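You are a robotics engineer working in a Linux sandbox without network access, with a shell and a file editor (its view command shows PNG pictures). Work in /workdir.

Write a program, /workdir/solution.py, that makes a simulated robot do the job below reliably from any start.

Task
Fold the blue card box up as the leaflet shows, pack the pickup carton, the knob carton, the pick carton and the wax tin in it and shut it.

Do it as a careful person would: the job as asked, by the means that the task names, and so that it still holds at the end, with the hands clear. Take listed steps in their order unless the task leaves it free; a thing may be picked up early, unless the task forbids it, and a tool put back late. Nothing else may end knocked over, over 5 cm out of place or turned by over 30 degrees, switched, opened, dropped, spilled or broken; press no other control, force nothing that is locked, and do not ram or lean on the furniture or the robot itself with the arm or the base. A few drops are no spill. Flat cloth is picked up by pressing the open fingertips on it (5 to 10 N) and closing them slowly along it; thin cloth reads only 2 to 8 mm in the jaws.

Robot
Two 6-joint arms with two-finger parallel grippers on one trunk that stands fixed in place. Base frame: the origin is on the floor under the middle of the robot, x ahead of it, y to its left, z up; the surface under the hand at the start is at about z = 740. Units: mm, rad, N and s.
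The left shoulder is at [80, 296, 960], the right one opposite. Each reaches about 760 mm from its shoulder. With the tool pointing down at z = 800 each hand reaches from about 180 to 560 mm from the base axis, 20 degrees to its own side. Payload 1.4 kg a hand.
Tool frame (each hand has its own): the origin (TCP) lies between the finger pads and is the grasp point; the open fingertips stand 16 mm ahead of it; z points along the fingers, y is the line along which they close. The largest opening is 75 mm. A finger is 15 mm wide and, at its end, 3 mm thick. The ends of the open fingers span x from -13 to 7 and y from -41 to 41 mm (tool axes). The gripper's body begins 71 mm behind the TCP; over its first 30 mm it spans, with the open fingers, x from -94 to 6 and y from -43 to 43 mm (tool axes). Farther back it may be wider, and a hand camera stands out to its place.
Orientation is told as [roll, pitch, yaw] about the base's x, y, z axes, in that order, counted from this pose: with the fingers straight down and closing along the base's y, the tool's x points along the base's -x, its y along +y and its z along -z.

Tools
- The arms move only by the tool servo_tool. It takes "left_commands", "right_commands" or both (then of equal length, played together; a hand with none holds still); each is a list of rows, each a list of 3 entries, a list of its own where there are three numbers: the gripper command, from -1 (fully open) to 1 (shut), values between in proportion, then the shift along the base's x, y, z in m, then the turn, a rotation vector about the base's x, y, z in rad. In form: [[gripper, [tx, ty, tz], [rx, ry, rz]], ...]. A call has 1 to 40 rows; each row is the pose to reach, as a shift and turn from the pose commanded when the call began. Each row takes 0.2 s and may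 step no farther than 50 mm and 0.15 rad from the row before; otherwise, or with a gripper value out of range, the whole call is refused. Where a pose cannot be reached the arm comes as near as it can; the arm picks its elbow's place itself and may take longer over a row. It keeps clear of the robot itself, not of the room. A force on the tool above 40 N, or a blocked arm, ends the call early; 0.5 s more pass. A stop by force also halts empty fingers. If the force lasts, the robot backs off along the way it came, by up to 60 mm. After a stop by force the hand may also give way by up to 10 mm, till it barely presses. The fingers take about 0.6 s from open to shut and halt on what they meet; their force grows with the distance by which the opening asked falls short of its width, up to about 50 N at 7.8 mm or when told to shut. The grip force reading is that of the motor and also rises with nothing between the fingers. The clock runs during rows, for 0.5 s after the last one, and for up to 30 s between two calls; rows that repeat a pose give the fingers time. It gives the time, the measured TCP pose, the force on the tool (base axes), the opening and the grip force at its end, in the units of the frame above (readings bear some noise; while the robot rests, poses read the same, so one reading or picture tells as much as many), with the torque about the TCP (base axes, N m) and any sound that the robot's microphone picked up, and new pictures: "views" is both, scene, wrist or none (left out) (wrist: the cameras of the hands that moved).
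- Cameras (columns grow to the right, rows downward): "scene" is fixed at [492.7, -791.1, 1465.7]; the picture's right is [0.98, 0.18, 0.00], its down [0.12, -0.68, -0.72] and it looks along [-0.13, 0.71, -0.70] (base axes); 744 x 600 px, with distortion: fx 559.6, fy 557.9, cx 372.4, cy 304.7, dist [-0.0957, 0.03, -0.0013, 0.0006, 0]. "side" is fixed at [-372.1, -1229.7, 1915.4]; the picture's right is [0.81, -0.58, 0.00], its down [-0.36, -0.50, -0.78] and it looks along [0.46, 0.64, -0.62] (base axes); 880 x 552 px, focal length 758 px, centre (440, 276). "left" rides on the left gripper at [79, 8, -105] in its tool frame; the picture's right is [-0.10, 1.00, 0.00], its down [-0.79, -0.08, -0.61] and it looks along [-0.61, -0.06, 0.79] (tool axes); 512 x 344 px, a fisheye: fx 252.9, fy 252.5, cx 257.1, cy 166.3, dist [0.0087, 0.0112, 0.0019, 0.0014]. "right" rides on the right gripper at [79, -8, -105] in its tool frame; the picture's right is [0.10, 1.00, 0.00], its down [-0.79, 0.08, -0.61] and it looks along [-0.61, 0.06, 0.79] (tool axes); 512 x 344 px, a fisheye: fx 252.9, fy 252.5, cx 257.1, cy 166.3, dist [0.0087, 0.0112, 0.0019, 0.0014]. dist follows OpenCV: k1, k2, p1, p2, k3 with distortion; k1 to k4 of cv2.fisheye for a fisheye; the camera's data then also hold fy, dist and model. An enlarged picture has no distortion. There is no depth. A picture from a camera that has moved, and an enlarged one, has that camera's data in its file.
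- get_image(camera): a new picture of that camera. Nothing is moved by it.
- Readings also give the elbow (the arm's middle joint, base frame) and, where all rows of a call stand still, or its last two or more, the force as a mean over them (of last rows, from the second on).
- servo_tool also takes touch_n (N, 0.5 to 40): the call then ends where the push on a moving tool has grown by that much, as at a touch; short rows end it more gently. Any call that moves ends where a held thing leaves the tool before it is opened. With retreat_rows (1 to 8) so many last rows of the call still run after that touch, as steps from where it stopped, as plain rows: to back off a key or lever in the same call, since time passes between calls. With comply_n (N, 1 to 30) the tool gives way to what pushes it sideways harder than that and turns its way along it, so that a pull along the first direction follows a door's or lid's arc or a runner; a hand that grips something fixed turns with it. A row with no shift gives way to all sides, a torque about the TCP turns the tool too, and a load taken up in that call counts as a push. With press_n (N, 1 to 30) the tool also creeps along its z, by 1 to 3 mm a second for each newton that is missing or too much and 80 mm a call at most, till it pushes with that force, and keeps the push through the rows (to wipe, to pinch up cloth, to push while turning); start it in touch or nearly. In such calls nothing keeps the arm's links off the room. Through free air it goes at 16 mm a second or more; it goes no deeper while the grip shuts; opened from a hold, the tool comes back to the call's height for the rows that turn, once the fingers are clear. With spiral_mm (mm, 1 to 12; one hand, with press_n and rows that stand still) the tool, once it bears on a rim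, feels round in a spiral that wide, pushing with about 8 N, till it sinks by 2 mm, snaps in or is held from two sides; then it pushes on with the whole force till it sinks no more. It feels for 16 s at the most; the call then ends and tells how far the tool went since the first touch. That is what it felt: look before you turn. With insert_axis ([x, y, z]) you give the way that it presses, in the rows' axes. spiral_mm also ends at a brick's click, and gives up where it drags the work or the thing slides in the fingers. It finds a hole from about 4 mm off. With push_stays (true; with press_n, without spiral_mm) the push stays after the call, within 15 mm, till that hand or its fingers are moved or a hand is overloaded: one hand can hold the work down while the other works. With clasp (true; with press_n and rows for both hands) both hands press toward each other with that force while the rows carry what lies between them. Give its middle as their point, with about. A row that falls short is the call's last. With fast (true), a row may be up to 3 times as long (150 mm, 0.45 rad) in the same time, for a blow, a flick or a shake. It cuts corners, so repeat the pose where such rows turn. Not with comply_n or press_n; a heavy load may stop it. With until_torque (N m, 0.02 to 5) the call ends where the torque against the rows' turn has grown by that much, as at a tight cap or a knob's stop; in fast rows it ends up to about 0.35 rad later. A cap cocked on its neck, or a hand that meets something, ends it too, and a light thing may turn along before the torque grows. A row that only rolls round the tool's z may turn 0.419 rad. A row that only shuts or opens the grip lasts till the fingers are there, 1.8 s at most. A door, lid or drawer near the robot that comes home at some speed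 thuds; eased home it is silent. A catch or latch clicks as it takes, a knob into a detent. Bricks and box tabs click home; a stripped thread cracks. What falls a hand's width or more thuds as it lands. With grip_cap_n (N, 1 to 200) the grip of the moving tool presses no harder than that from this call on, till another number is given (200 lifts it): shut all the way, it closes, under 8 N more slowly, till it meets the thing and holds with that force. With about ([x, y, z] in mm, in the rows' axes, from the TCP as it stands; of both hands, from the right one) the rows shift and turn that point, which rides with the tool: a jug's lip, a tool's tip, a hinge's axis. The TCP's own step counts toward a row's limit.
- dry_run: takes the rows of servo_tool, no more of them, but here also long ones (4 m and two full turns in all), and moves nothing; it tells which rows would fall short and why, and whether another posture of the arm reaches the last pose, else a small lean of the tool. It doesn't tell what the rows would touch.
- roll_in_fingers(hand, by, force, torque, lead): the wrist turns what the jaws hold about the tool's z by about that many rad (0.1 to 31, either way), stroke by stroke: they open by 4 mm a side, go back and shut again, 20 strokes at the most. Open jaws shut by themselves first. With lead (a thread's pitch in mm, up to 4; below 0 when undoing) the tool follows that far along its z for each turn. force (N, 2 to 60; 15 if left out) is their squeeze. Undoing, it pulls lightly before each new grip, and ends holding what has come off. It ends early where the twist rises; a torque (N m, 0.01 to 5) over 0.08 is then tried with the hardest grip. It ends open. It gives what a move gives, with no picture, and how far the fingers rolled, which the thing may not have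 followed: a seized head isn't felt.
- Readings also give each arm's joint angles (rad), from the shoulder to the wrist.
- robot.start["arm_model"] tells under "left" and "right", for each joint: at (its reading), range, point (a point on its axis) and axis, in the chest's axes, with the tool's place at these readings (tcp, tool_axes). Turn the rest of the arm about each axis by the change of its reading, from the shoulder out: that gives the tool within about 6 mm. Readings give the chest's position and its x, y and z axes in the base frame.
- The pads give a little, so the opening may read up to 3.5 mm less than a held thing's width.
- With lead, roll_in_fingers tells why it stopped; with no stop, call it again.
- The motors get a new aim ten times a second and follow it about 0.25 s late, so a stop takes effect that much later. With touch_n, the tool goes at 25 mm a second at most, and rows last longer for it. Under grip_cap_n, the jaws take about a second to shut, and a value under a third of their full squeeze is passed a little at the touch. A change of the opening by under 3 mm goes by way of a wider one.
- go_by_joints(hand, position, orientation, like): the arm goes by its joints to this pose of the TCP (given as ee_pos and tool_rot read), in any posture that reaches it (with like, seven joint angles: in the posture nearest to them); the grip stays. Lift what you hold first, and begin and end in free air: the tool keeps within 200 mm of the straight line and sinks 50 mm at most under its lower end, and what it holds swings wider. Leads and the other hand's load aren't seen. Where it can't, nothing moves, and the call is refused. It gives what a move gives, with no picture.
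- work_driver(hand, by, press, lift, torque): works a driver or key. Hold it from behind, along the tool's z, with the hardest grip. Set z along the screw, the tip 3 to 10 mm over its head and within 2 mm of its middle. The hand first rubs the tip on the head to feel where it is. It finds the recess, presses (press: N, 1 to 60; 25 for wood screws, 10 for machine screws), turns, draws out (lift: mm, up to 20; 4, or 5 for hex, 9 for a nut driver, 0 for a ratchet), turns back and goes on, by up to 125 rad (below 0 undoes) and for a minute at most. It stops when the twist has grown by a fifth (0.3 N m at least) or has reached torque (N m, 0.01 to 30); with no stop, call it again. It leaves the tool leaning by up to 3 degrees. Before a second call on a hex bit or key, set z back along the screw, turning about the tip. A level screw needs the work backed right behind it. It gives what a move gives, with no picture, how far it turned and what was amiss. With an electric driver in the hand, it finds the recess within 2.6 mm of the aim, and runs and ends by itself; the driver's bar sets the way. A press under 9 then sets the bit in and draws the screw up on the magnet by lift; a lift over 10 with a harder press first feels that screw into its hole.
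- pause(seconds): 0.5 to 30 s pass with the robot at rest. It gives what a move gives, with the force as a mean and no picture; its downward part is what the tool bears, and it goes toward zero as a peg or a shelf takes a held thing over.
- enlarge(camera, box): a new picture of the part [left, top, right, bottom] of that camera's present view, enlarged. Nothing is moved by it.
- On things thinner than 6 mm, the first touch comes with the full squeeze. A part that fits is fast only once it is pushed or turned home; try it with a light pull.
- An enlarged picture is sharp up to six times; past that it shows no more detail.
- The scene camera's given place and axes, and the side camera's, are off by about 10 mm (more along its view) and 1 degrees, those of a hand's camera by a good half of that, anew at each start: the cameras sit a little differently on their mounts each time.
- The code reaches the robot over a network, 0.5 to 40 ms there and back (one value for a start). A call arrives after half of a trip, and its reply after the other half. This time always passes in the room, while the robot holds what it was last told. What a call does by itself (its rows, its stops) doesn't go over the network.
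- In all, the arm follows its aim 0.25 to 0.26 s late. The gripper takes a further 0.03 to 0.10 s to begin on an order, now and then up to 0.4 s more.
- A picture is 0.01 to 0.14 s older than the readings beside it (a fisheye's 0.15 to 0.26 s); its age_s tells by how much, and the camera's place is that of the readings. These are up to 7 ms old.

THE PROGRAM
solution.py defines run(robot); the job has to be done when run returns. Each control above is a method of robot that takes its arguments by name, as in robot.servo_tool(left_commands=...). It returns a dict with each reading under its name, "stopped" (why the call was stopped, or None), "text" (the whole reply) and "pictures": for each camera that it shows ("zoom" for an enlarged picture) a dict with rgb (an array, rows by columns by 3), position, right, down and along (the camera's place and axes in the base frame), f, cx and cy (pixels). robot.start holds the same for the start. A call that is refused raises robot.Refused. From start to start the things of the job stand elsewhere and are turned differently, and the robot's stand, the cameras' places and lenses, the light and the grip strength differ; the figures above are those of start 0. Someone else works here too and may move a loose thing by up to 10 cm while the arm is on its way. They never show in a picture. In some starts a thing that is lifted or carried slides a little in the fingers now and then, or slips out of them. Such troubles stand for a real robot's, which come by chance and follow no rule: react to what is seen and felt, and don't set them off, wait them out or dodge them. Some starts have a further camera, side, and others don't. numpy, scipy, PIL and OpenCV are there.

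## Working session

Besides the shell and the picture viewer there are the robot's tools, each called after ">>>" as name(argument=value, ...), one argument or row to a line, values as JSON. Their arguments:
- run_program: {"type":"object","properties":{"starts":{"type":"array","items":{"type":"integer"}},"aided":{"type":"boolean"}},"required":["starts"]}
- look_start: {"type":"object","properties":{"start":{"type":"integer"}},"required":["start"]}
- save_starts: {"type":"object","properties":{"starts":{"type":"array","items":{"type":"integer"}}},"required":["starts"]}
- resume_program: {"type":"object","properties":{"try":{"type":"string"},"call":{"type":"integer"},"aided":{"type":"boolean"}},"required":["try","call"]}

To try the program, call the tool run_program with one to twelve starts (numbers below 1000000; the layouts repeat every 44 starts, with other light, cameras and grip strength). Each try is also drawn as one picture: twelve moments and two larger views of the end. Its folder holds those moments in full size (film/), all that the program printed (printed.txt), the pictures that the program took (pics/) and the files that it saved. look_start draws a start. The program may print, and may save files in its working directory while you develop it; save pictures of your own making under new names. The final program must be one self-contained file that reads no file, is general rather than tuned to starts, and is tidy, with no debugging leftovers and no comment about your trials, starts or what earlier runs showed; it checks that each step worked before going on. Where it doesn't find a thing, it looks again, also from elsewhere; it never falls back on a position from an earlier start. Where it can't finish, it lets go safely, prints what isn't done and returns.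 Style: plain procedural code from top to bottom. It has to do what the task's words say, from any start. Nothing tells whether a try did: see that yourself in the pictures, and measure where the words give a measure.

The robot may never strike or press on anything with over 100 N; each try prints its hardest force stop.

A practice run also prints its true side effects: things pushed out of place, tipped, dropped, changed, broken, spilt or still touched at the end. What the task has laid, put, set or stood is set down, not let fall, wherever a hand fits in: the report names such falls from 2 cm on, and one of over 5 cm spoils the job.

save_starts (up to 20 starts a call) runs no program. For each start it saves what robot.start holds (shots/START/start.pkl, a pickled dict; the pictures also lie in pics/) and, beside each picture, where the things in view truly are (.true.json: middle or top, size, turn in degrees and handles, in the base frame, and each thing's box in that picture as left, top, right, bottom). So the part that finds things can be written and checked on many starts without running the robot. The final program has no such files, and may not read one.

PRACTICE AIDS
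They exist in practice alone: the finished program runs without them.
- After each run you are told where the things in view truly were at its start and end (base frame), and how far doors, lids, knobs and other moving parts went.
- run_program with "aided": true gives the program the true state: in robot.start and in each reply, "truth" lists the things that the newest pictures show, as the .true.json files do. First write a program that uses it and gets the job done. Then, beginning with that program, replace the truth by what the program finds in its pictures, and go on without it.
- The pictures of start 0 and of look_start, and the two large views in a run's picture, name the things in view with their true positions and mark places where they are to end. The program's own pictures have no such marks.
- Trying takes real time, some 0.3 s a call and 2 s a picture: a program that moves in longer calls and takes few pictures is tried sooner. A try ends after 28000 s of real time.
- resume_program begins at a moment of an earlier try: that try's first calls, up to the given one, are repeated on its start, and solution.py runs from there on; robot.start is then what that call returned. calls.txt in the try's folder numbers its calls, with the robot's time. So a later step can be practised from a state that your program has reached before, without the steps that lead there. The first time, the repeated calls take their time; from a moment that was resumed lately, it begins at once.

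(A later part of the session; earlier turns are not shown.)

>>> run_program(
  starts=[0],
  aided=true,
)

```text
start 0: the program ran to its end; ended at 2 s after 5 calls; force stops 0; side effects: none; picture: runs/002_start0/film.png
truly, at the start (base frame, mm): blue card box middle [354.0, -99.0, 741.0], turned -155.0 degrees; pickup carton middle [388.0, 181.0, 753.0], turned -76.0 degrees; blue card box inside top [355.0, -100.0, 743.0], turned -155.0 degrees; knob carton middle [244.0, 146.0, 752.0], turned -35.0 degrees; pick carton middle [293.0, 256.0, 749.0], turned 123.0 degrees; wax tin middle [518.0, 220.0, 749.0], turned 92.0 degrees; blue card box right front ear middle [192.0, -56.0, 741.0], turned to -0.0 degrees (shut 90.0, open 0.0); blue card box right side middle [238.0, -153.0, 741.0], turned to -0.0 degrees (shut 90.0, open 0.0); blue card box front wall middle [308.0, -1.0, 741.0], turned to -0.0 degrees (shut 90.0, open 0.0); blue card box wall top middle [295.0, 26.0, 741.0], turned to 0.0 degrees (shut 90.0, open 0.0); new roller middle [338.0, 360.0, 758.0], turned -70.0 degrees; blue card box inner wall middle [283.0, 53.0, 741.0], turned to 0.0 degrees (shut 90.0, open 0.0); blue card box right back ear middle [284.0, -250.0, 741.0], turned to 0.0 degrees (shut 90.0, open 0.0); blue card box back wall middle [400.0, -196.0, 741.0], turned to -0.0 degrees (shut 90.0, open 0.0); crank middle [353.0, 485.0, 805.0], turned -90.0 degrees; blue card box left front ear middle [424.0, 53.0, 741.0], turned to -0.0 degrees (shut 90.0, open 0.0)
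truly, at the end (base frame, mm): blue card box middle [354.0, -99.0, 741.0], turned -155.0 degrees; pickup carton middle [388.0, 181.0, 753.0], turned -76.0 degrees; blue card box inside top [355.0, -100.0, 743.0], turned -155.0 degrees; knob carton middle [244.0, 146.0, 752.0], turned -35.0 degrees; pick carton middle [293.0, 256.0, 749.0], turned 123.0 degrees; wax tin middle [518.0, 220.0, 749.0], turned 92.0 degrees; blue card box right front ear middle [192.0, -56.0, 741.0], turned to -0.0 degrees (shut 90.0, open 0.0); blue card box right side middle [238.0, -153.0, 741.0], turned to -0.0 degrees (shut 90.0, open 0.0); blue card box front wall middle [308.0, -1.0, 741.0], turned to -0.0 degrees (shut 90.0, open 0.0); blue card box wall top middle [295.0, 26.0, 741.0], turned to 0.0 degrees (shut 90.0, open 0.0); new roller middle [338.0, 360.0, 758.0], turned -70.0 degrees; blue card box inner wall middle [283.0, 53.0, 741.0], turned to 0.0 degrees (shut 90.0, open 0.0); blue card box right back ear middle [284.0, -250.0, 741.0], turned to 0.0 degrees (shut 90.0, open 0.0); blue card box back wall middle [400.0, -196.0, 741.0], turned to -0.0 degrees (shut 90.0, open 0.0); crank middle [353.0, 485.0, 805.0], turned -90.0 degrees; blue card box left front ear middle [424.0, 53.0, 741.0], turned to -0.0 degrees (shut 90.0, open 0.0)
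truly, parts that move: blue card box right front ear turns from 90 (shut) to 0 (open) degrees: -0 at the start, -0 to -0 on the way, -0 at the end; blue card box right side turns from 90 (shut) to 0 (open) degrees: -0 at the start, -0 to -0 on the way, -0 at the end; blue card box front wall turns from 90 (shut) to 0 (open) degrees: -0 at the start, -0 to -0 on the way, -0 at the end; blue card box wall top turns from 90 (shut) to 0 (open) degrees: 0 at the start, 0 to 0 on the way, 0 at the end; blue card box inner wall turns from 90 (shut) to 0 (open) degrees: 0 at the start, 0 to 0 on the way, 0 at the end; blue card box right back ear turns from 90 (shut) to 0 (open) degrees: 0 at the start, 0 to 0 on the way, 0 at the end; blue card box back wall turns from 90 (shut) to 0 (open) degrees: -0 at the start, -0 to -0 on the way, -0 at the end; blue card box left front ear turns from 90 (shut) to 0 (open) degrees: -0 at the start, -0 to -0 on the way, -0 at the end
2.76 times; it has an f, cx and cy of its own
time: 1.7
left_ee_pos: [316.3, 234.3, 1013.6]
left_tool_rot: [-0.009, -0.002, 0.0]
left_wrist_force: [-0.3, -0.2, 0.6]
left_ft_torque: [0.02, 0.02, 0.0]
left_finger_gap: 75.0
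left_finger_force: 0.1
left_joint angles: [0.211, 0.138, 0.0, 1.543, 1.457, 1.562, 0.211]
left_elbow: [115.1, 287.9, 1220.9]
right_ee_pos: [260.8, -78.0, 1003.1]
right_tool_rot: [0.0, -0.489, 0.01]
right_wrist_force: [2.1, 3.3, 2.6]
right_ft_torque: [-0.01, 0.16, 0.06]
right_finger_gap: 75.0
right_finger_force: 0.1
right_joint angles: [0.941, -0.073, 0.0, 1.813, 1.094, 1.957, 0.869]
right_elbow: [59.8, -300.2, 1223.0]
right joints allow a turn about the tool's z of: [1.047, -3.142]
chest position: [0.1, -0.1, 960.0]
chest axes: [[1.0, 0.0, 0.0], [0.0, 1.0, 0.0001], [0.0, -0.0001, 1.0]]
dict_keys(['stopped', 'text', 'time', 'left_ee_pos', 'left_tool_rot', 'left_wrist_force', 'left_ft_torque', 'left_finger_gap', 'left_finger_force', 'left_joint angles', 'left_elbow', 'right_ee_pos', 'right_tool_rot', 'right_wrist_force', 'right_ft_torque', 'right_finger_gap', 'right_finger_force', 'right_joint angles', 'right_elbow', "right joints allow a turn about the tool's z of", 'chest position', 'chest axes', 'truth', 'pictures'])
2.28 times; it has an f, cx and cy of its own
```

```bash
cd /workdir; ls -R runs/002_start0; cat runs/002_start0/calls.txt; cat runs/002_start0/printed.txt | head -30
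```

```text
runs/002_start0:
calls.txt
film
film.png
pics
printed.txt
solution.py

runs/002_start0/film:
00_0s.png
01_0s.png
02_0s.png
03_0s.png
04_0s.png
05_0s.png
06_2s.png
07_2s.png
08_2s.png
09_2s.png
10_2s.png
11_2s.png

runs/002_start0/pics:
000_left.json
000_left.png
000_right.json
000_right.png
000_scene.json
000_scene.png
000_side.json
000_side.png
001_zoom.json
001_zoom.png
002_zoom.json
002_zoom.png
003_zoom.json
003_zoom.png
004_right.json
004_right.png
005_zoom.json
005_zoom.png
1 0.1 s enlarge
2 0.1 s enlarge
3 0.1 s enlarge
4 1.7 s servo_tool
5 1.7 s enlarge
2.76 times; it has an f, cx and cy of its own
time: 1.7
left_ee_pos: [316.3, 234.3, 1013.6]
left_tool_rot: [-0.009, -0.002, 0.0]
left_wrist_force: [-0.3, -0.2, 0.6]
left_ft_torque: [0.02, 0.02, 0.0]
left_finger_gap: 75.0
left_finger_force: 0.1
left_joint angles: [0.211, 0.138, 0.0, 1.543, 1.457, 1.562, 0.211]
left_elbow: [115.1, 287.9, 1220.9]
right_ee_pos: [260.8, -78.0, 1003.1]
right_tool_rot: [0.0, -0.489, 0.01]
right_wrist_force: [2.1, 3.3, 2.6]
right_ft_torque: [-0.01, 0.16, 0.06]
right_finger_gap: 75.0
right_finger_force: 0.1
right_joint angles: [0.941, -0.073, 0.0, 1.813, 1.094, 1.957, 0.869]
right_elbow: [59.8, -300.2, 1223.0]
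right joints allow a turn about the tool's z of: [1.047, -3.142]
chest position: [0.1, -0.1, 960.0]
chest axes: [[1.0, 0.0, 0.0], [0.0, 1.0, 0.0001], [0.0, -0.0001, 1.0]]
dict_keys(['stopped', 'text', 'time', 'left_ee_pos', 'left_tool_rot', 'left_wrist_force', 'left_ft_torque', 'left_finger_gap', 'left_finger_force', 'left_joint angles', 'left_elbow', 'right_ee_pos', 'right_tool_rot', 'right_wrist_force', 'right_ft_torque', 'right_finger_gap', 'right_finger_force', 'right_joint angles', 'right_elbow', "right joints allow a turn about the tool's z of", 'chest position', 'chest axes', 'truth', 'pictures'])
2.28 times; it has an f, cx and cy of its own
```

View /workdir/runs/002_start0/pics/001_zoom.png

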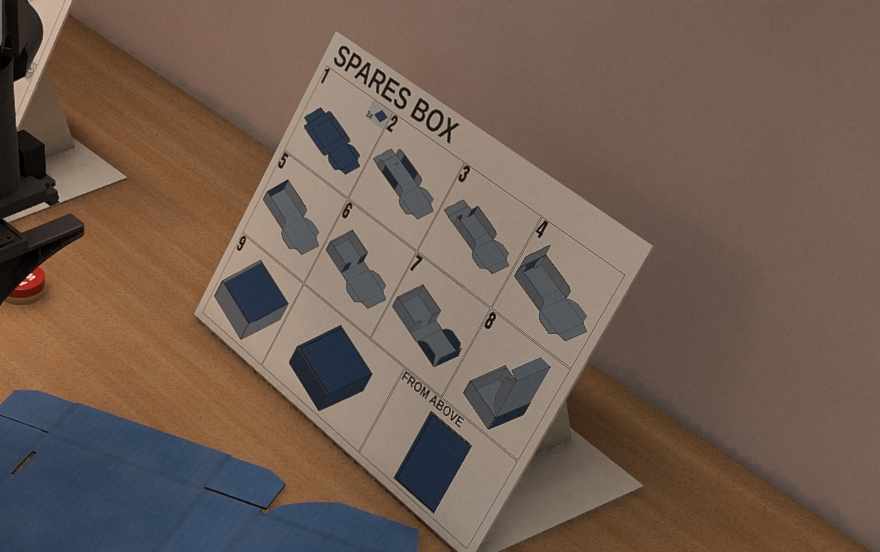

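View /workdir/runs/002_start0/pics/003_zoom.png

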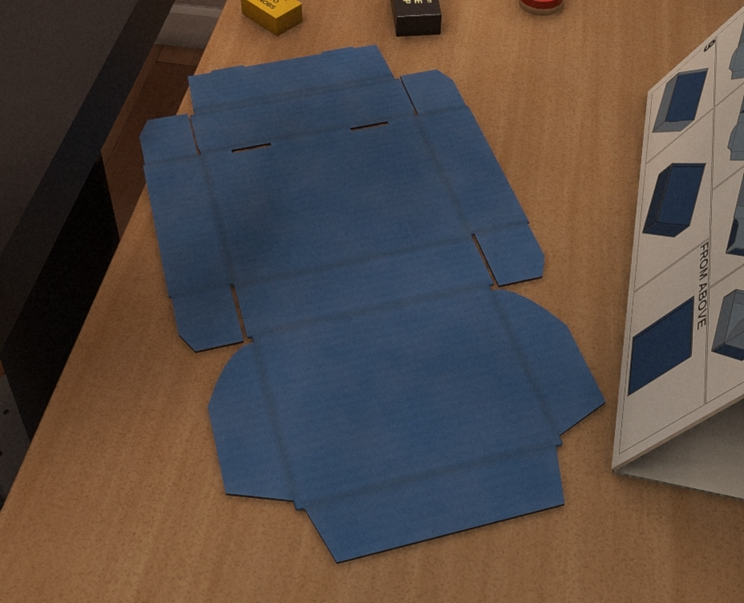

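View /workdir/runs/002_start0/pics/004_right.png

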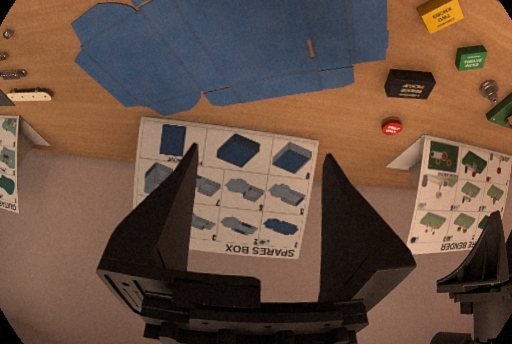

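View /workdir/runs/002_start0/film.png

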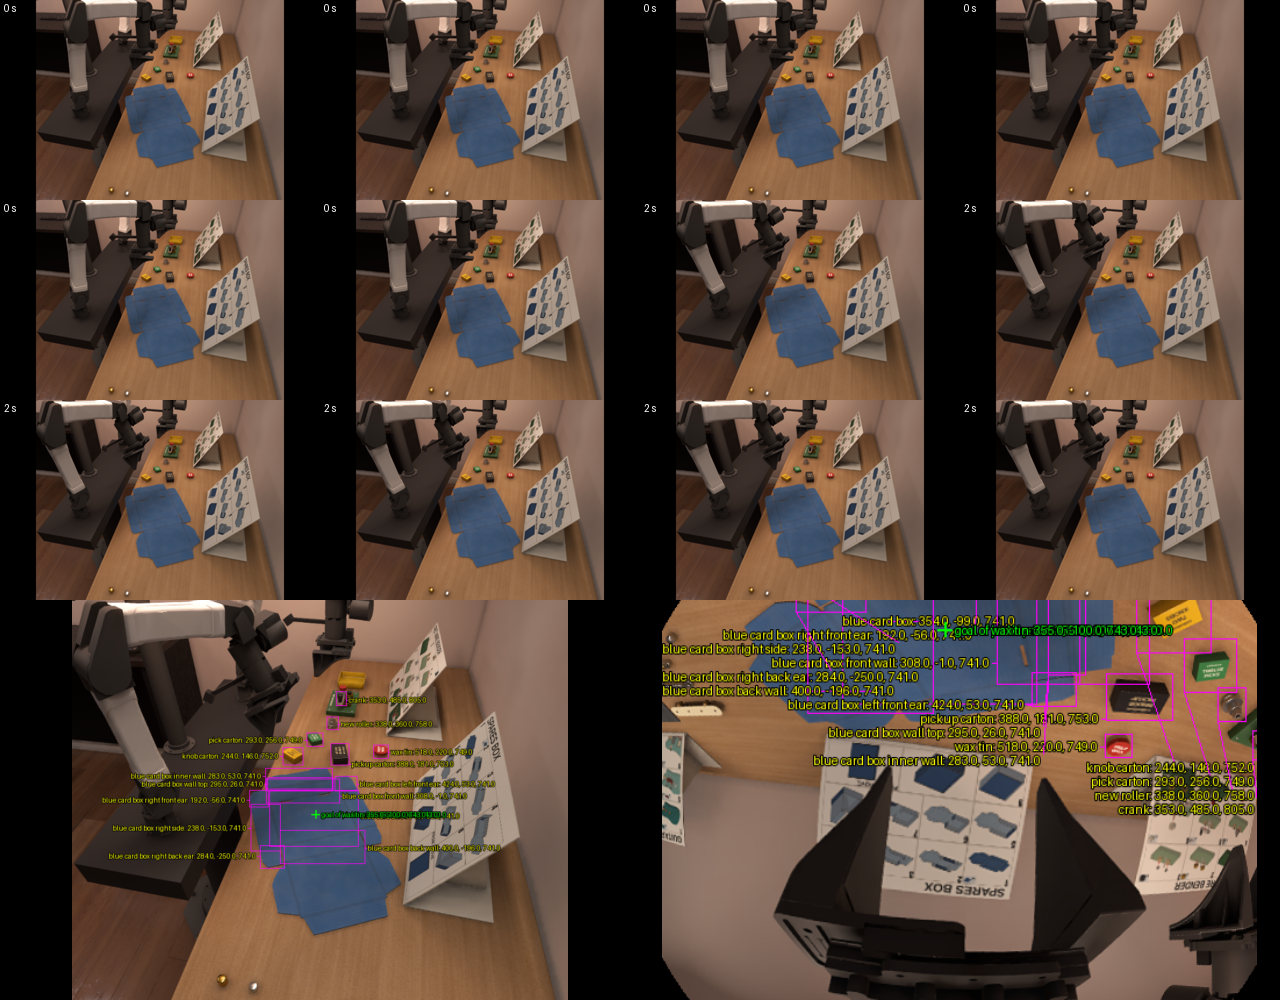

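```bash
cd /workdir; cat > solution.py <<'E'
import numpy as np
from PIL import Image
def run(robot):
    rows=[[-1,[0.2*(i+1)/8,-0.10*(i+1)/8,-0.01*(i+1)/8],[0,-0.45*(i+1)/8,0]] for i in range(8)]
    r=robot.servo_tool(right_commands=rows,views='wrist')
    print(r['text'])
    r=robot.enlarge(camera='right',box=[136,0,376,160])
    rows=[[-1,[0.0*(i+1)/8,0*(i+1)/8,0.03*(i+1)/8],[0,-0.45*(i+1)/8,0]] for i in range(8)]
    r=robot.servo_tool(right_commands=rows,views='wrist')
    r=robot.enlarge(camera='right',box=[136,0,376,160])
    for b in [[505,150,555,200],[530,170,580,220],[550,185,610,245],[490,175,540,225],[510,195,560,245],[535,215,595,275],[480,210,540,270]]:
        robot.enlarge(camera='side',box=b)
    print(r.keys())
    print(robot.start['truth'])
E
```

```text
(no output)
```

>>> run_program(
  starts=[0],
  aided=true,
)

```text
start 0: the program ran to its end; ended at 5 s after 11 calls; force stops 0; side effects: none; picture: runs/003_start0/film.png
truly, at the start (base frame, mm): blue card box middle [354.0, -99.0, 741.0], turned -155.0 degrees; pickup carton middle [388.0, 181.0, 753.0], turned -76.0 degrees; blue card box inside top [355.0, -100.0, 743.0], turned -155.0 degrees; knob carton middle [244.0, 146.0, 752.0], turned -35.0 degrees; pick carton middle [293.0, 256.0, 749.0], turned 123.0 degrees; wax tin middle [518.0, 220.0, 749.0], turned 92.0 degrees; blue card box right front ear middle [192.0, -56.0, 741.0], turned to -0.0 degrees (shut 90.0, open 0.0); blue card box right side middle [238.0, -153.0, 741.0], turned to -0.0 degrees (shut 90.0, open 0.0); blue card box front wall middle [308.0, -1.0, 741.0], turned to -0.0 degrees (shut 90.0, open 0.0); blue card box wall top middle [295.0, 26.0, 741.0], turned to 0.0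 degrees (shut 90.0, open 0.0); new roller middle [338.0, 360.0, 758.0], turned -70.0 degrees; blue card box inner wall middle [283.0, 53.0, 741.0], turned to 0.0 degrees (shut 90.0, open 0.0); blue card box right back ear middle [284.0, -250.0, 741.0], turned to 0.0 degrees (shut 90.0, open 0.0); blue card box back wall middle [400.0, -196.0, 741.0], turned to -0.0 degrees (shut 90.0, open 0.0); crank middle [353.0, 485.0, 805.0], turned -90.0 degrees; blue card box left front ear middle [424.0, 53.0, 741.0], turned to -0.0 degrees (shut 90.0, open 0.0)
truly, at the end (base frame, mm): blue card box middle [354.0, -99.0, 741.0], turned -155.0 degrees; pickup carton middle [388.0, 181.0, 753.0], turned -76.0 degrees; blue card box inside top [355.0, -100.0, 743.0], turned -155.0 degrees; knob carton middle [244.0, 146.0, 752.0], turned -35.0 degrees; pick carton middle [293.0, 256.0, 749.0], turned 123.0 degrees; wax tin middle [518.0, 220.0, 749.0], turned 92.0 degrees; blue card box back wall middle [400.0, -196.0, 741.0], turned to -0.0 degrees (shut 90.0, open 0.0); blue card box left back ear middle [516.0, -141.0, 741.0], turned to 0.0 degrees (shut 90.0, open 0.0); new roller middle [338.0, 360.0, 758.0], turned -70.0 degrees; blue card box lid middle [444.0, -290.0, 741.0], turned to -0.0 degrees (shut 90.0, open 0.0); blue card box left lid wing middle [552.0, -243.0, 741.0], turned to 0.0 degrees (shut 90.0, open 0.0); blue card box left side middle [470.0, -44.0, 741.0], turned to -0.0 degrees (shut 90.0, open 0.0); box leaflet middle [710.0, -131.0, 873.0], turned -94.0 degrees; crank middle [353.0, 485.0, 805.0], turned -90.0 degrees; blue card box inner wall middle [283.0, 53.0, 741.0], turned to 0.0 degrees (shut 90.0, open 0.0); blue card box right back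 ear middle [284.0, -250.0, 741.0], turned to 0.0 degrees (shut 90.0, open 0.0)
truly, parts that move: blue card box right front ear turns from 90 (shut) to 0 (open) degrees: -0 at the start, -0 to -0 on the way, -0 at the end; blue card box right side turns from 90 (shut) to 0 (open) degrees: -0 at the start, -0 to -0 on the way, -0 at the end; blue card box front wall turns from 90 (shut) to 0 (open) degrees: -0 at the start, -0 to -0 on the way, -0 at the end; blue card box wall top turns from 90 (shut) to 0 (open) degrees: 0 at the start, 0 to 0 on the way, 0 at the end; blue card box inner wall turns from 90 (shut) to 0 (open) degrees: 0 at the start, 0 to 0 on the way, 0 at the end; blue card box right back ear turns from 90 (shut) to 0 (open) degrees: 0 at the start, 0 to 0 on the way, 0 at the end; blue card box back wall turns from 90 (shut) to 0 (open) degrees: -0 at the start, -0 to -0 on the way, -0 at the end; blue card box left front ear turns from 90 (shut) to 0 (open) degrees: -0 at the start, -0 to -0 on the way, -0 at the end
.0], 'yaw': -76.0, 'tilt': 0, 'foot_top_z': [740.0, 766.0]}, {'name': 'blue card box inside', 'top': [355.0, -100.0, 743.0], 'size': [176.0, 126.0], 'yaw': -155.0}, {'name': 'knob carton', 'centre': [244.0, 146.0, 752.0], 'size': [56.0, 36.0, 24.0], 'yaw': -35.0, 'tilt': 0, 'foot_top_z': [740.0, 764.0]}, {'name': 'pick carton', 'centre': [293.0, 256.0, 749.0], 'size': [50.0, 38.0, 18.0], 'yaw': 123.0, 'tilt': 0, 'foot_top_z': [740.0, 758.0]}, {'name': 'wax tin', 'centre': [518.0, 220.0, 749.0], 'size': [47.0, 47.0, 19.0], 'yaw': 92.0, 'tilt': 0, 'foot_top_z': [740.0, 759.0]}, {'name': 'blue card box right front ear', 'centre': [192.0, -56.0, 741.0], 'handles': [[187.0, -34.0, 741.0]], 'moves': 'turns', 'axis': [0.9, 0.43, 0.0], 'pivot':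 [204.0, -83.0, 741.0], 'now': -0.0, 'shut_open': [90.0, 0.0]}, {'name': 'blue card box right side', 'centre': [238.0, -153.0, 741.0], 'moves': 'turns', 'axis': [-0.43, 0.9, 0.0], 'pivot': [262.0, -142.0, 741.0], 'now': -0.0, 'shut_open': [90.0, 0.0]}, {'name': 'blue card box front wall', 'centre': [308.0, -1.0, 741.0], 'moves': 'turns', 'axis': [0.9, 0.43, 0.0], 'pivot': [319.0, -25.0, 741.0], 'now': -0.0, 'shut_open': [90.0, 0.0]}, {'name': 'blue card box wall top', 'centre': [295.0, 26.0, 741.0], 'moves': 'turns', 'axis': [0.9, 0.43, 0.0], 'pivot': [297.0, 23.0, 741.0], 'now': 0.0, 'shut_open': [90.0, 0.0]}, {'name': 'new roller', 'centre': [338.0, 360.0, 758.0], 'size': [39.0, 39.0, 36.0], 'yaw': -70.0, 'tilt': 0, 'foot_top_z': [740.0, 776.0]}, {'name': 'blue card box inner wall', 'centre': [283.0, 53.0, 741.0], 'handles': [[275.0, 69.0, 741.0]], 'moves': 'turns', 'axis': [0.9, 0.43, 0.0], 'pivot': [294.0, 29.0, 741.0], 'now': 0.0, 'shut_open': [90.0, 0.0]}, {'name': 'blue card box right back ear', 'centre': [284.0, -250.0, 741.0], 'handles': [[298.0, -269.0, 741.0]], 'moves': 'turns', 'axis': [-0.9, -0.43, 0.0], 'pivot': [271.0, -224.0, 741.0], 'now': 0.0, 'shut_open': [90.0, 0.0]}, {'name': 'blue card box back wall', 'centre': [400.0, -196.0, 741.0], 'moves': 'turns', 'axis': [-0.9, -0.43, 0.0], 'pivot': [389.0, -172.0, 741.0], 'now': -0.0, 'shut_open': [90.0, 0.0]}, {'name': 'crank', 'centre': [353.0, 485.0, 805.0], 'size': [96.0, 26.0, 41.0], 'yaw': -90.0, 'tilt': 3, 'foot_top_z': [783.0, 828.0]}, {'name': 'blue card box left front ear', 'centre': [424.0, 53.0, 741.0], 'handles': [[405.0, 69.0, 741.0]], 'moves': 'turns', 'axis': [0.9, 0.43, 0.0], 'pivot': [437.0, 27.0, 741.0], 'now': -0.0, 'shut_open': [90.0, 0.0]}]
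```

```bash
cd /workdir; ls runs/003_start0/pics; python3 -c "
from PIL import Image
d='runs/003_start0/pics/'
ims=[Image.open(d+'00%d_zoom.png'%i) for i in (5,6,7,8,9)]+[Image.open(d+'01%d_zoom.png'%i) for i in (0,1)]
W=Image.new('RGB',(1600,800))
for i,im in enumerate(ims):
    print(im.size)
    w,h=im.size
    im=im.crop(((w-h)//2,0,(w+h)//2,h)).resize((400,400))
    W.paste(im,(i%4*400,i//4*400))
W.save('/tmp/m.png')
W=Image.new('RGB',(1536,1032))
for i,n in enumerate(['001_right','002_zoom','003_right','004_zoom']):
    W.paste(Image.open(d+n+'.png').rotate(180).resize((768,516),Image.LANCZOS),(i%2*768,i//2*516))
W.save('/tmp/m2.png')
"
```

```text
000_left.json
000_left.png
000_right.json
000_right.png
000_scene.json
000_scene.png
000_side.json
000_side.png
001_right.json
001_right.png
002_zoom.json
002_zoom.png
003_right.json
003_right.png
004_zoom.json
004_zoom.png
005_zoom.json
005_zoom.png
006_zoom.json
006_zoom.png
007_zoom.json
007_zoom.png
008_zoom.json
008_zoom.png
009_zoom.json
009_zoom.png
010_zoom.json
010_zoom.png
011_zoom.json
011_zoom.png
(880, 552)
(880, 552)
(880, 552)
(880, 552)
(880, 552)
(880, 552)
(880, 552)
```

View /tmp/m.png

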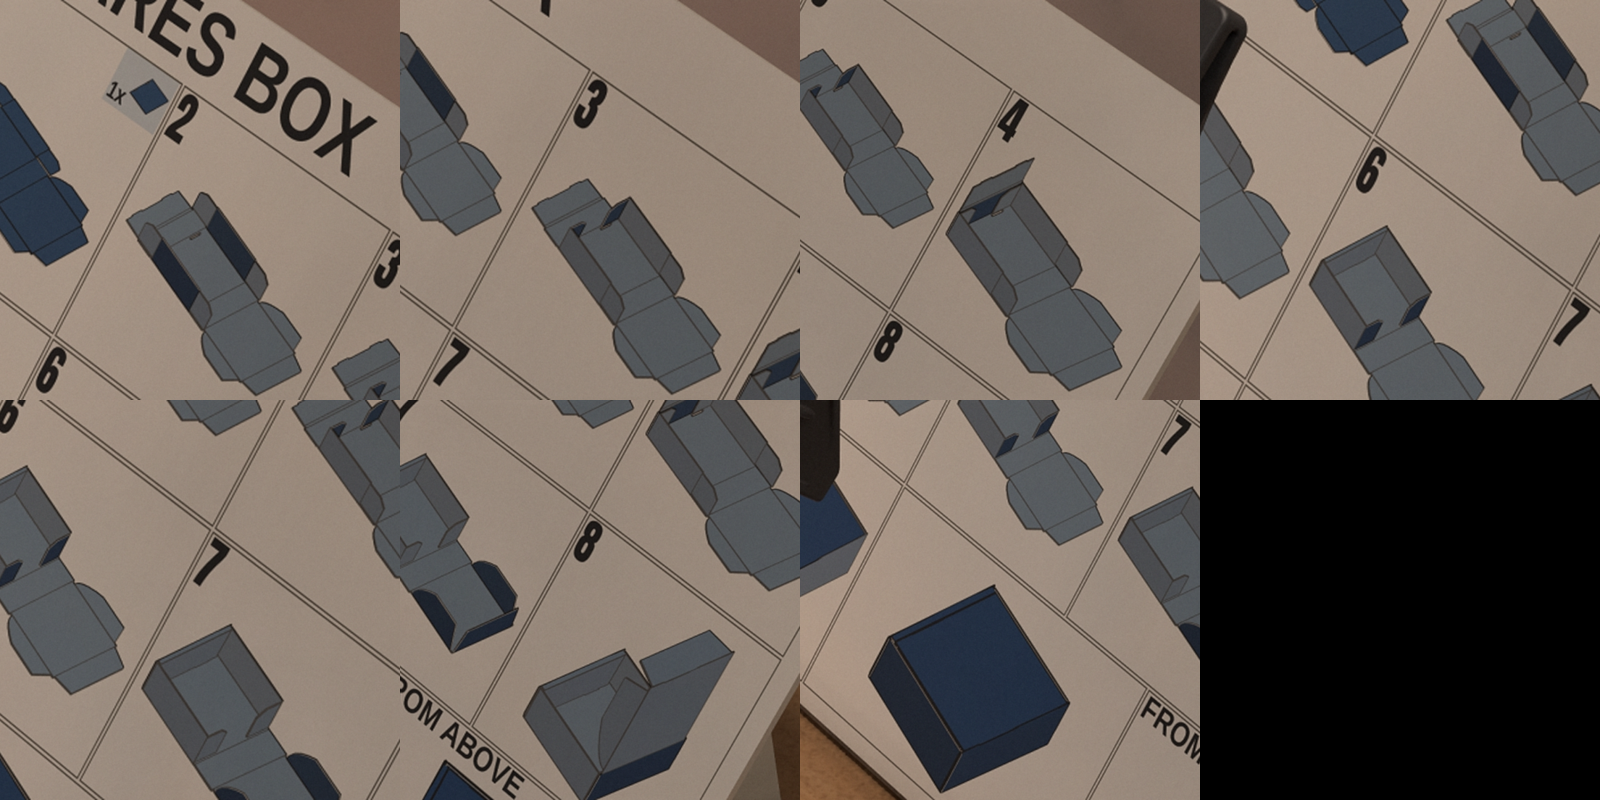

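View /tmp/m2.png

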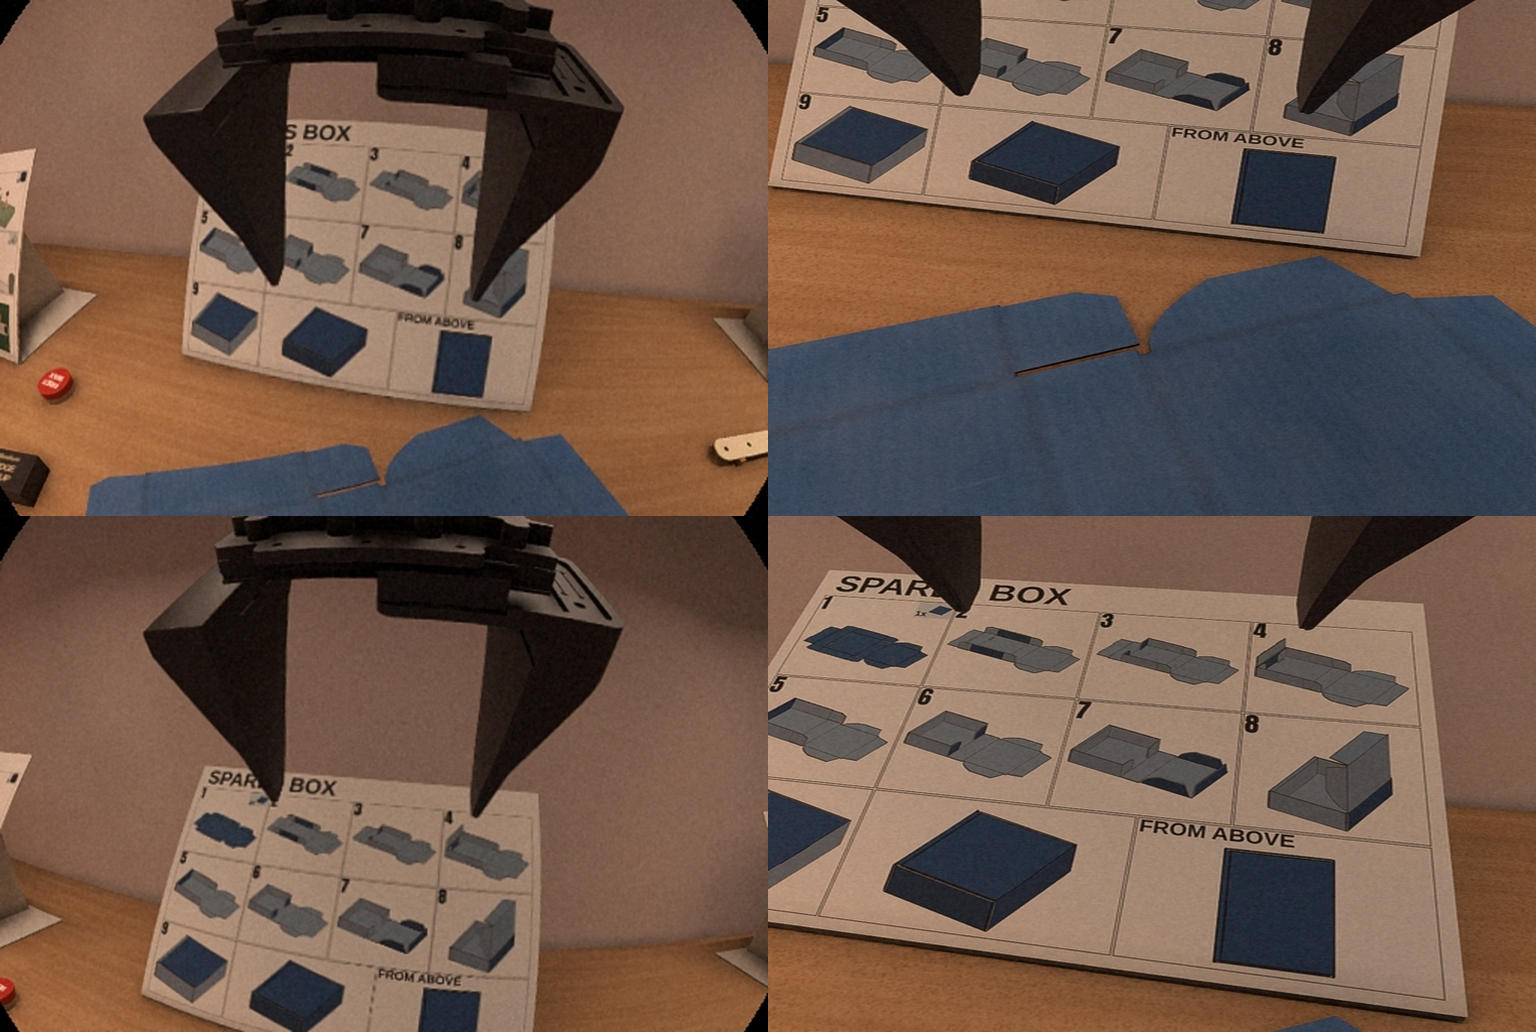

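```bash
cd /workdir; python3 -c "
from PIL import Image
import json,os
W=Image.new('RGB',(1860,1200))
for i in range(20):
    im=Image.open(f'shots/{i}/pics/000_scene.png'); j=json.load(open(f'shots/{i}/pics/000_scene.json'))
    print(i,im.size,j['position'],j['along'],j['f'],os.path.exists(f'shots/{i}/pics/000_side.png'), json.load(open(f'shots/{i}/pics/000_left.json'))['f'],Image.open(f'shots/{i}/pics/000_left.png').size)
    W.paste(im.resize((372,300),Image.LANCZOS),(i%5*372,i//5*300))
W.save('/tmp/m.png')
"; pip list 2>/dev/null
```

```text
0 (744, 600) [492.7, -791.1, 1465.7] [-0.1277, 0.7072, -0.6954] 559.6 True 252.9 (512, 344)
1 (744, 600) [-15.7, -662.7, 1364.1] [0.4121, 0.6519, -0.6365] 652.1 True 252.9 (512, 344)
2 (744, 600) [183.9, -1154.9, 1610.8] [0.1559, 0.7571, -0.6344] 732.6 True 252.9 (512, 344)
3 (744, 600) [201.9, -739.7, 1475.5] [0.2961, 0.6385, -0.7104] 586.1 True 252.9 (512, 344)
4 (744, 600) [207.6, -728.3, 1394.3] [0.2473, 0.7136, -0.6554] 566.9 True 252.9 (512, 344)
5 (744, 600) [-512.2, -941.1, 2142.7] [0.5074, 0.4743, -0.7195] 732.6 True 252.9 (512, 344)
6 (744, 600) [153.8, -1059.0, 1677.6] [0.2521, 0.7023, -0.6657] 732.6 True 252.9 (512, 344)
7 (744, 600) [49.5, -886.3, 1311.4] [0.2847, 0.783, -0.553] 631.1 True 252.9 (512, 344)
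8 (744, 600) [163.2, -651.3, 1423.0] [0.3839, 0.642, -0.6637] 549.9 True 252.9 (512, 344)
9 (744, 600) [-9.5, -683.8, 1375.4] [0.5449, 0.5972, -0.5886] 622.8 True 252.9 (512, 344)
10 (744, 600) [17.0, -918.8, 1447.2] [0.4257, 0.6685, -0.6098] 732.6 True 252.9 (512, 344)
11 (744, 600) [195.4, 637.7, 1621.5] [0.2834, -0.6321, -0.7212] 732.6 True 252.9 (512, 344)
12 (744, 600) [111.0, -720.6, 1565.4] [0.2435, 0.5442, -0.8028] 613.7 True 252.9 (512, 344)
13 (744, 600) [54.2, -720.7, 1584.4] [0.3207, 0.5619, -0.7625] 535.5 True 252.9 (512, 344)
14 (744, 600) [-40.1, -713.9, 1388.4] [0.4499, 0.634, -0.629] 587.7 True 252.9 (512, 344)
15 (744, 600) [328.1, -831.5, 1423.6] [0.0254, 0.7366, -0.6758] 572.5 True 252.9 (512, 344)
16 (744, 600) [-11.8, -759.4, 1338.6] [0.3932, 0.7261, -0.564] 600.5 True 252.9 (512, 344)
17 (744, 600) [25.0, -831.0, 1789.8] [0.3336, 0.5774, -0.7452] 732.6 True 252.9 (512, 344)
18 (744, 600) [164.2, -893.1, 1373.7] [0.2662, 0.7605, -0.5922] 570.7 True 252.9 (512, 344)
19 (744, 600) [156.7, -782.7, 1610.6] [0.2155, 0.613, -0.7601] 617.0 True 252.9 (512, 344)
```

View /tmp/m.png

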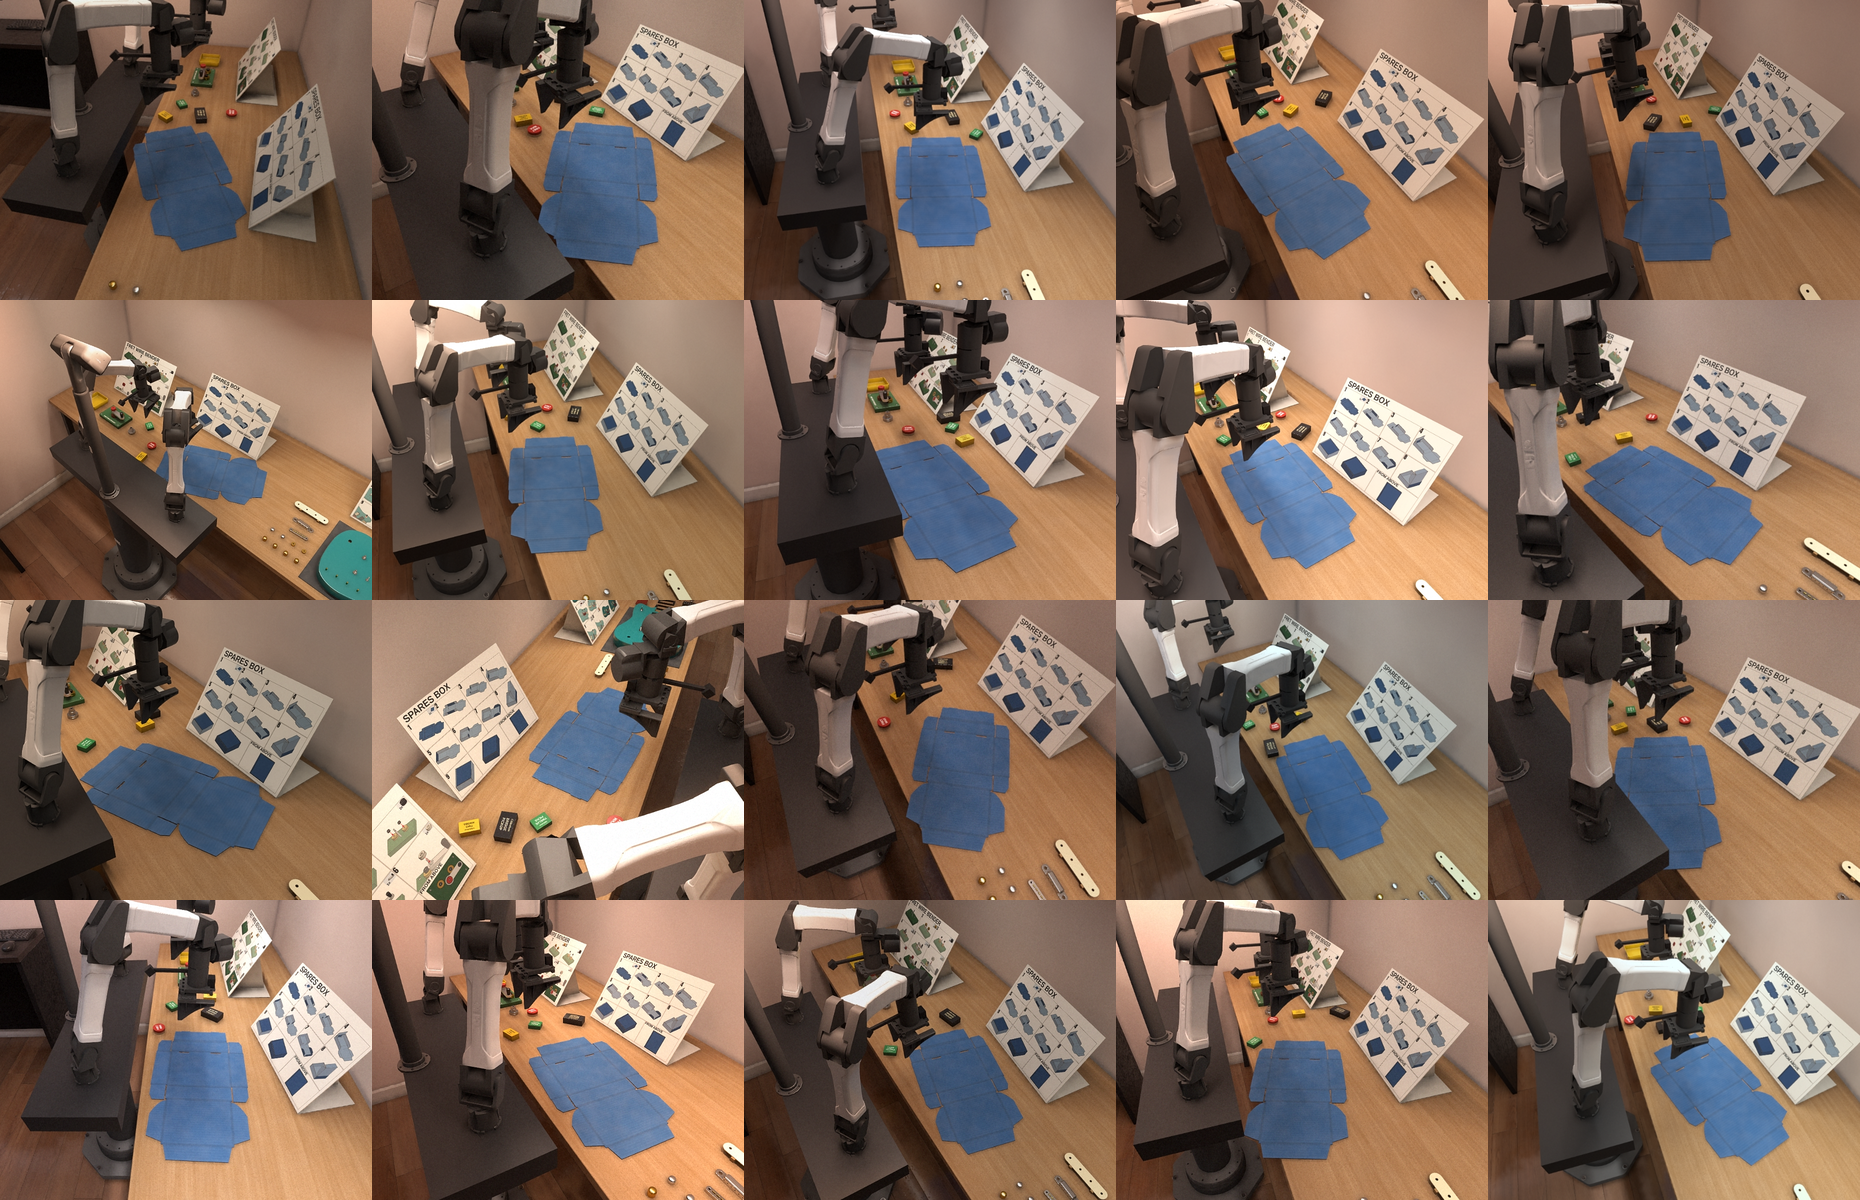

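```bash
mkdir -p /workdir/dev; cd /workdir; cat > /tmp/a.py <<'E'
import pickle, json, numpy as np, collections
from scipy.optimize import least_squares
D=collections.defaultdict(list)
for i in range(20):
    th={}
    for c in ['scene','left','right','side']:
        try:
            for t in json.load(open(f'shots/{i}/pics/000_{c}.true.json'))['things']: th[t['name']]=t
        except: pass
    b=th['blue card box']; a=np.radians(b['yaw']+180); R=np.array([[np.cos(a),-np.sin(a)],[np.sin(a),np.cos(a)]])
    for n,t in th.items():
        if 'moves' in t and 'blue' in n:
            f=lambda p:(np.array(p[:2])-b['centre'][:2])@R
            D[n].append(np.r_[f(t['centre']),f(t['pivot']),f(t['handles'][0]) if 'handles' in t else [0,0], np.array(t['axis'][:2])@R,t['shut_open']])
        if 'inside' in n: D[n].append((np.array(t['top'][:2])-b['centre'][:2])@R)
        if 'leaflet' in n: print(i,t)
for n,v in D.items(): print(n,len(v),np.round(np.mean(v,0),1))
E
python3 /tmp/a.py
cat > dev/camutil.py <<'E'
import numpy as np, json, cv2
from PIL import Image
def load(path):
    j=json.load(open(path.replace('.png','.json')))
    for k in ('position','right','down','along','dist'):
        if k in j: j[k]=np.array(j[k],float)
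    j['rgb']=np.array(Image.open(path).convert('RGB'))
    return j
def project(c,P):
    P=np.asarray(P,float)-c['position']
    x,y,z=P@c['right'],P@c['down'],P@c['along']
    m=c.get('model')
    if m=='fisheye':
        r=np.hypot(x,y)+1e-9; t=np.arctan2(r,z); k=c['dist']
        d=t*(1+k[0]*t**2+k[1]*t**4+k[2]*t**6+k[3]*t**8)
        a,b=x/r*d,y/r*d
    else:
        a,b=x/z,y/z
        if m=='radial':
            k1,k2,p1,p2,k3=c['dist']; r2=a*a+b*b; s=1+k1*r2+k2*r2*r2+k3*r2**3
            a,b=a*s+2*p1*a*b+p2*(r2+2*a*a),b*s+p1*(r2+2*b*b)+2*p2*a*b
    return np.stack([c['f']*a+c['cx'],c.get('fy',c['f'])*b+c['cy']],-1)
def topview(c,o,th,ur,vr,s,z=743):
    u,v=np.meshgrid(np.arange(ur[0],ur[1],1/s),np.arange(vr[1],vr[0],-1/s))
    P=np.stack([o[0]+u*np.cos(th)-v*np.sin(th),o[1]+u*np.sin(th)+v*np.cos(th),0*u+z],-1)
    q=project(c,P).astype(np.float32)
    return cv2.remap(c['rgb'],q[...,0],q[...,1],cv2.INTER_CUBIC)
E
cat > /tmp/b.py <<'E'
import sys; sys.path.insert(0,'dev')
from camutil import *
c=load('runs/002_start0/pics/003_zoom.png')
im=topview(c,(354,-99),np.radians(25),(-180,180),(-380,230),2.5)
Image.fromarray(im).rotate(-90,expand=True).save('/tmp/m.png')
E
python3 /tmp/b.py
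```

```text
blue card box inside 20 [ 0.1 -1.7]
blue card box right front ear 18 [-128.1  107.5 -128.6   78.1 -123.7  130.2    1.     0.    90.     0. ]
blue card box right side 18 [-1.282e+02 -1.000e-01 -1.015e+02 -1.000e-01  0.000e+00  0.000e+00
 -0.000e+00  1.000e+00  9.000e+01  0.000e+00]
blue card box front wall 17 [-1.000e-01  1.082e+02 -1.000e-01  8.140e+01  0.000e+00  0.000e+00
  1.000e+00 -0.000e+00  9.000e+01  0.000e+00]
blue card box wall top 15 [1.000e-01 1.380e+02 1.000e-01 1.345e+02 0.000e+00 0.000e+00 1.000e+00
 0.000e+00 9.000e+01 0.000e+00]
blue card box inner wall 11 [-0.000e+00  1.673e+02  1.000e-01  1.411e+02 -1.000e-01  1.859e+02
  1.000e+00  0.000e+00  9.000e+01  0.000e+00]
blue card box right back ear 14 [-127.9 -107.5 -128.5  -78.3 -123.7 -130.3   -1.    -0.    90.     0. ]
blue card box back wall 13 [ 0.000e+00 -1.083e+02  1.000e-01 -8.160e+01  0.000e+00  0.000e+00
 -1.000e+00 -0.000e+00  9.000e+01  0.000e+00]
blue card box left front ear 5 [127.8 107.8 128.6  78.3 117.  130.2   1.    0.   90.    0. ]
blue card box right lid wing 6 [-117.7 -214.4  -97.1 -211.1 -134.4 -227.     0.     1.    90.     0. ]
blue card box lid 4 [  -0.6 -211.5   -0.3 -134.5    0.     0.    -1.     0.    90.     0. ]
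blue card box left side 3 [ 1.280e+02 -2.000e-01  1.011e+02 -1.000e-01  0.000e+00  0.000e+00
  0.000e+00 -1.000e+00  9.000e+01  0.000e+00]
blue card box left back ear 1 [ 127.4 -107.9  128.5  -78.9  117.  -130.9   -1.     0.    90.     0. ]
```

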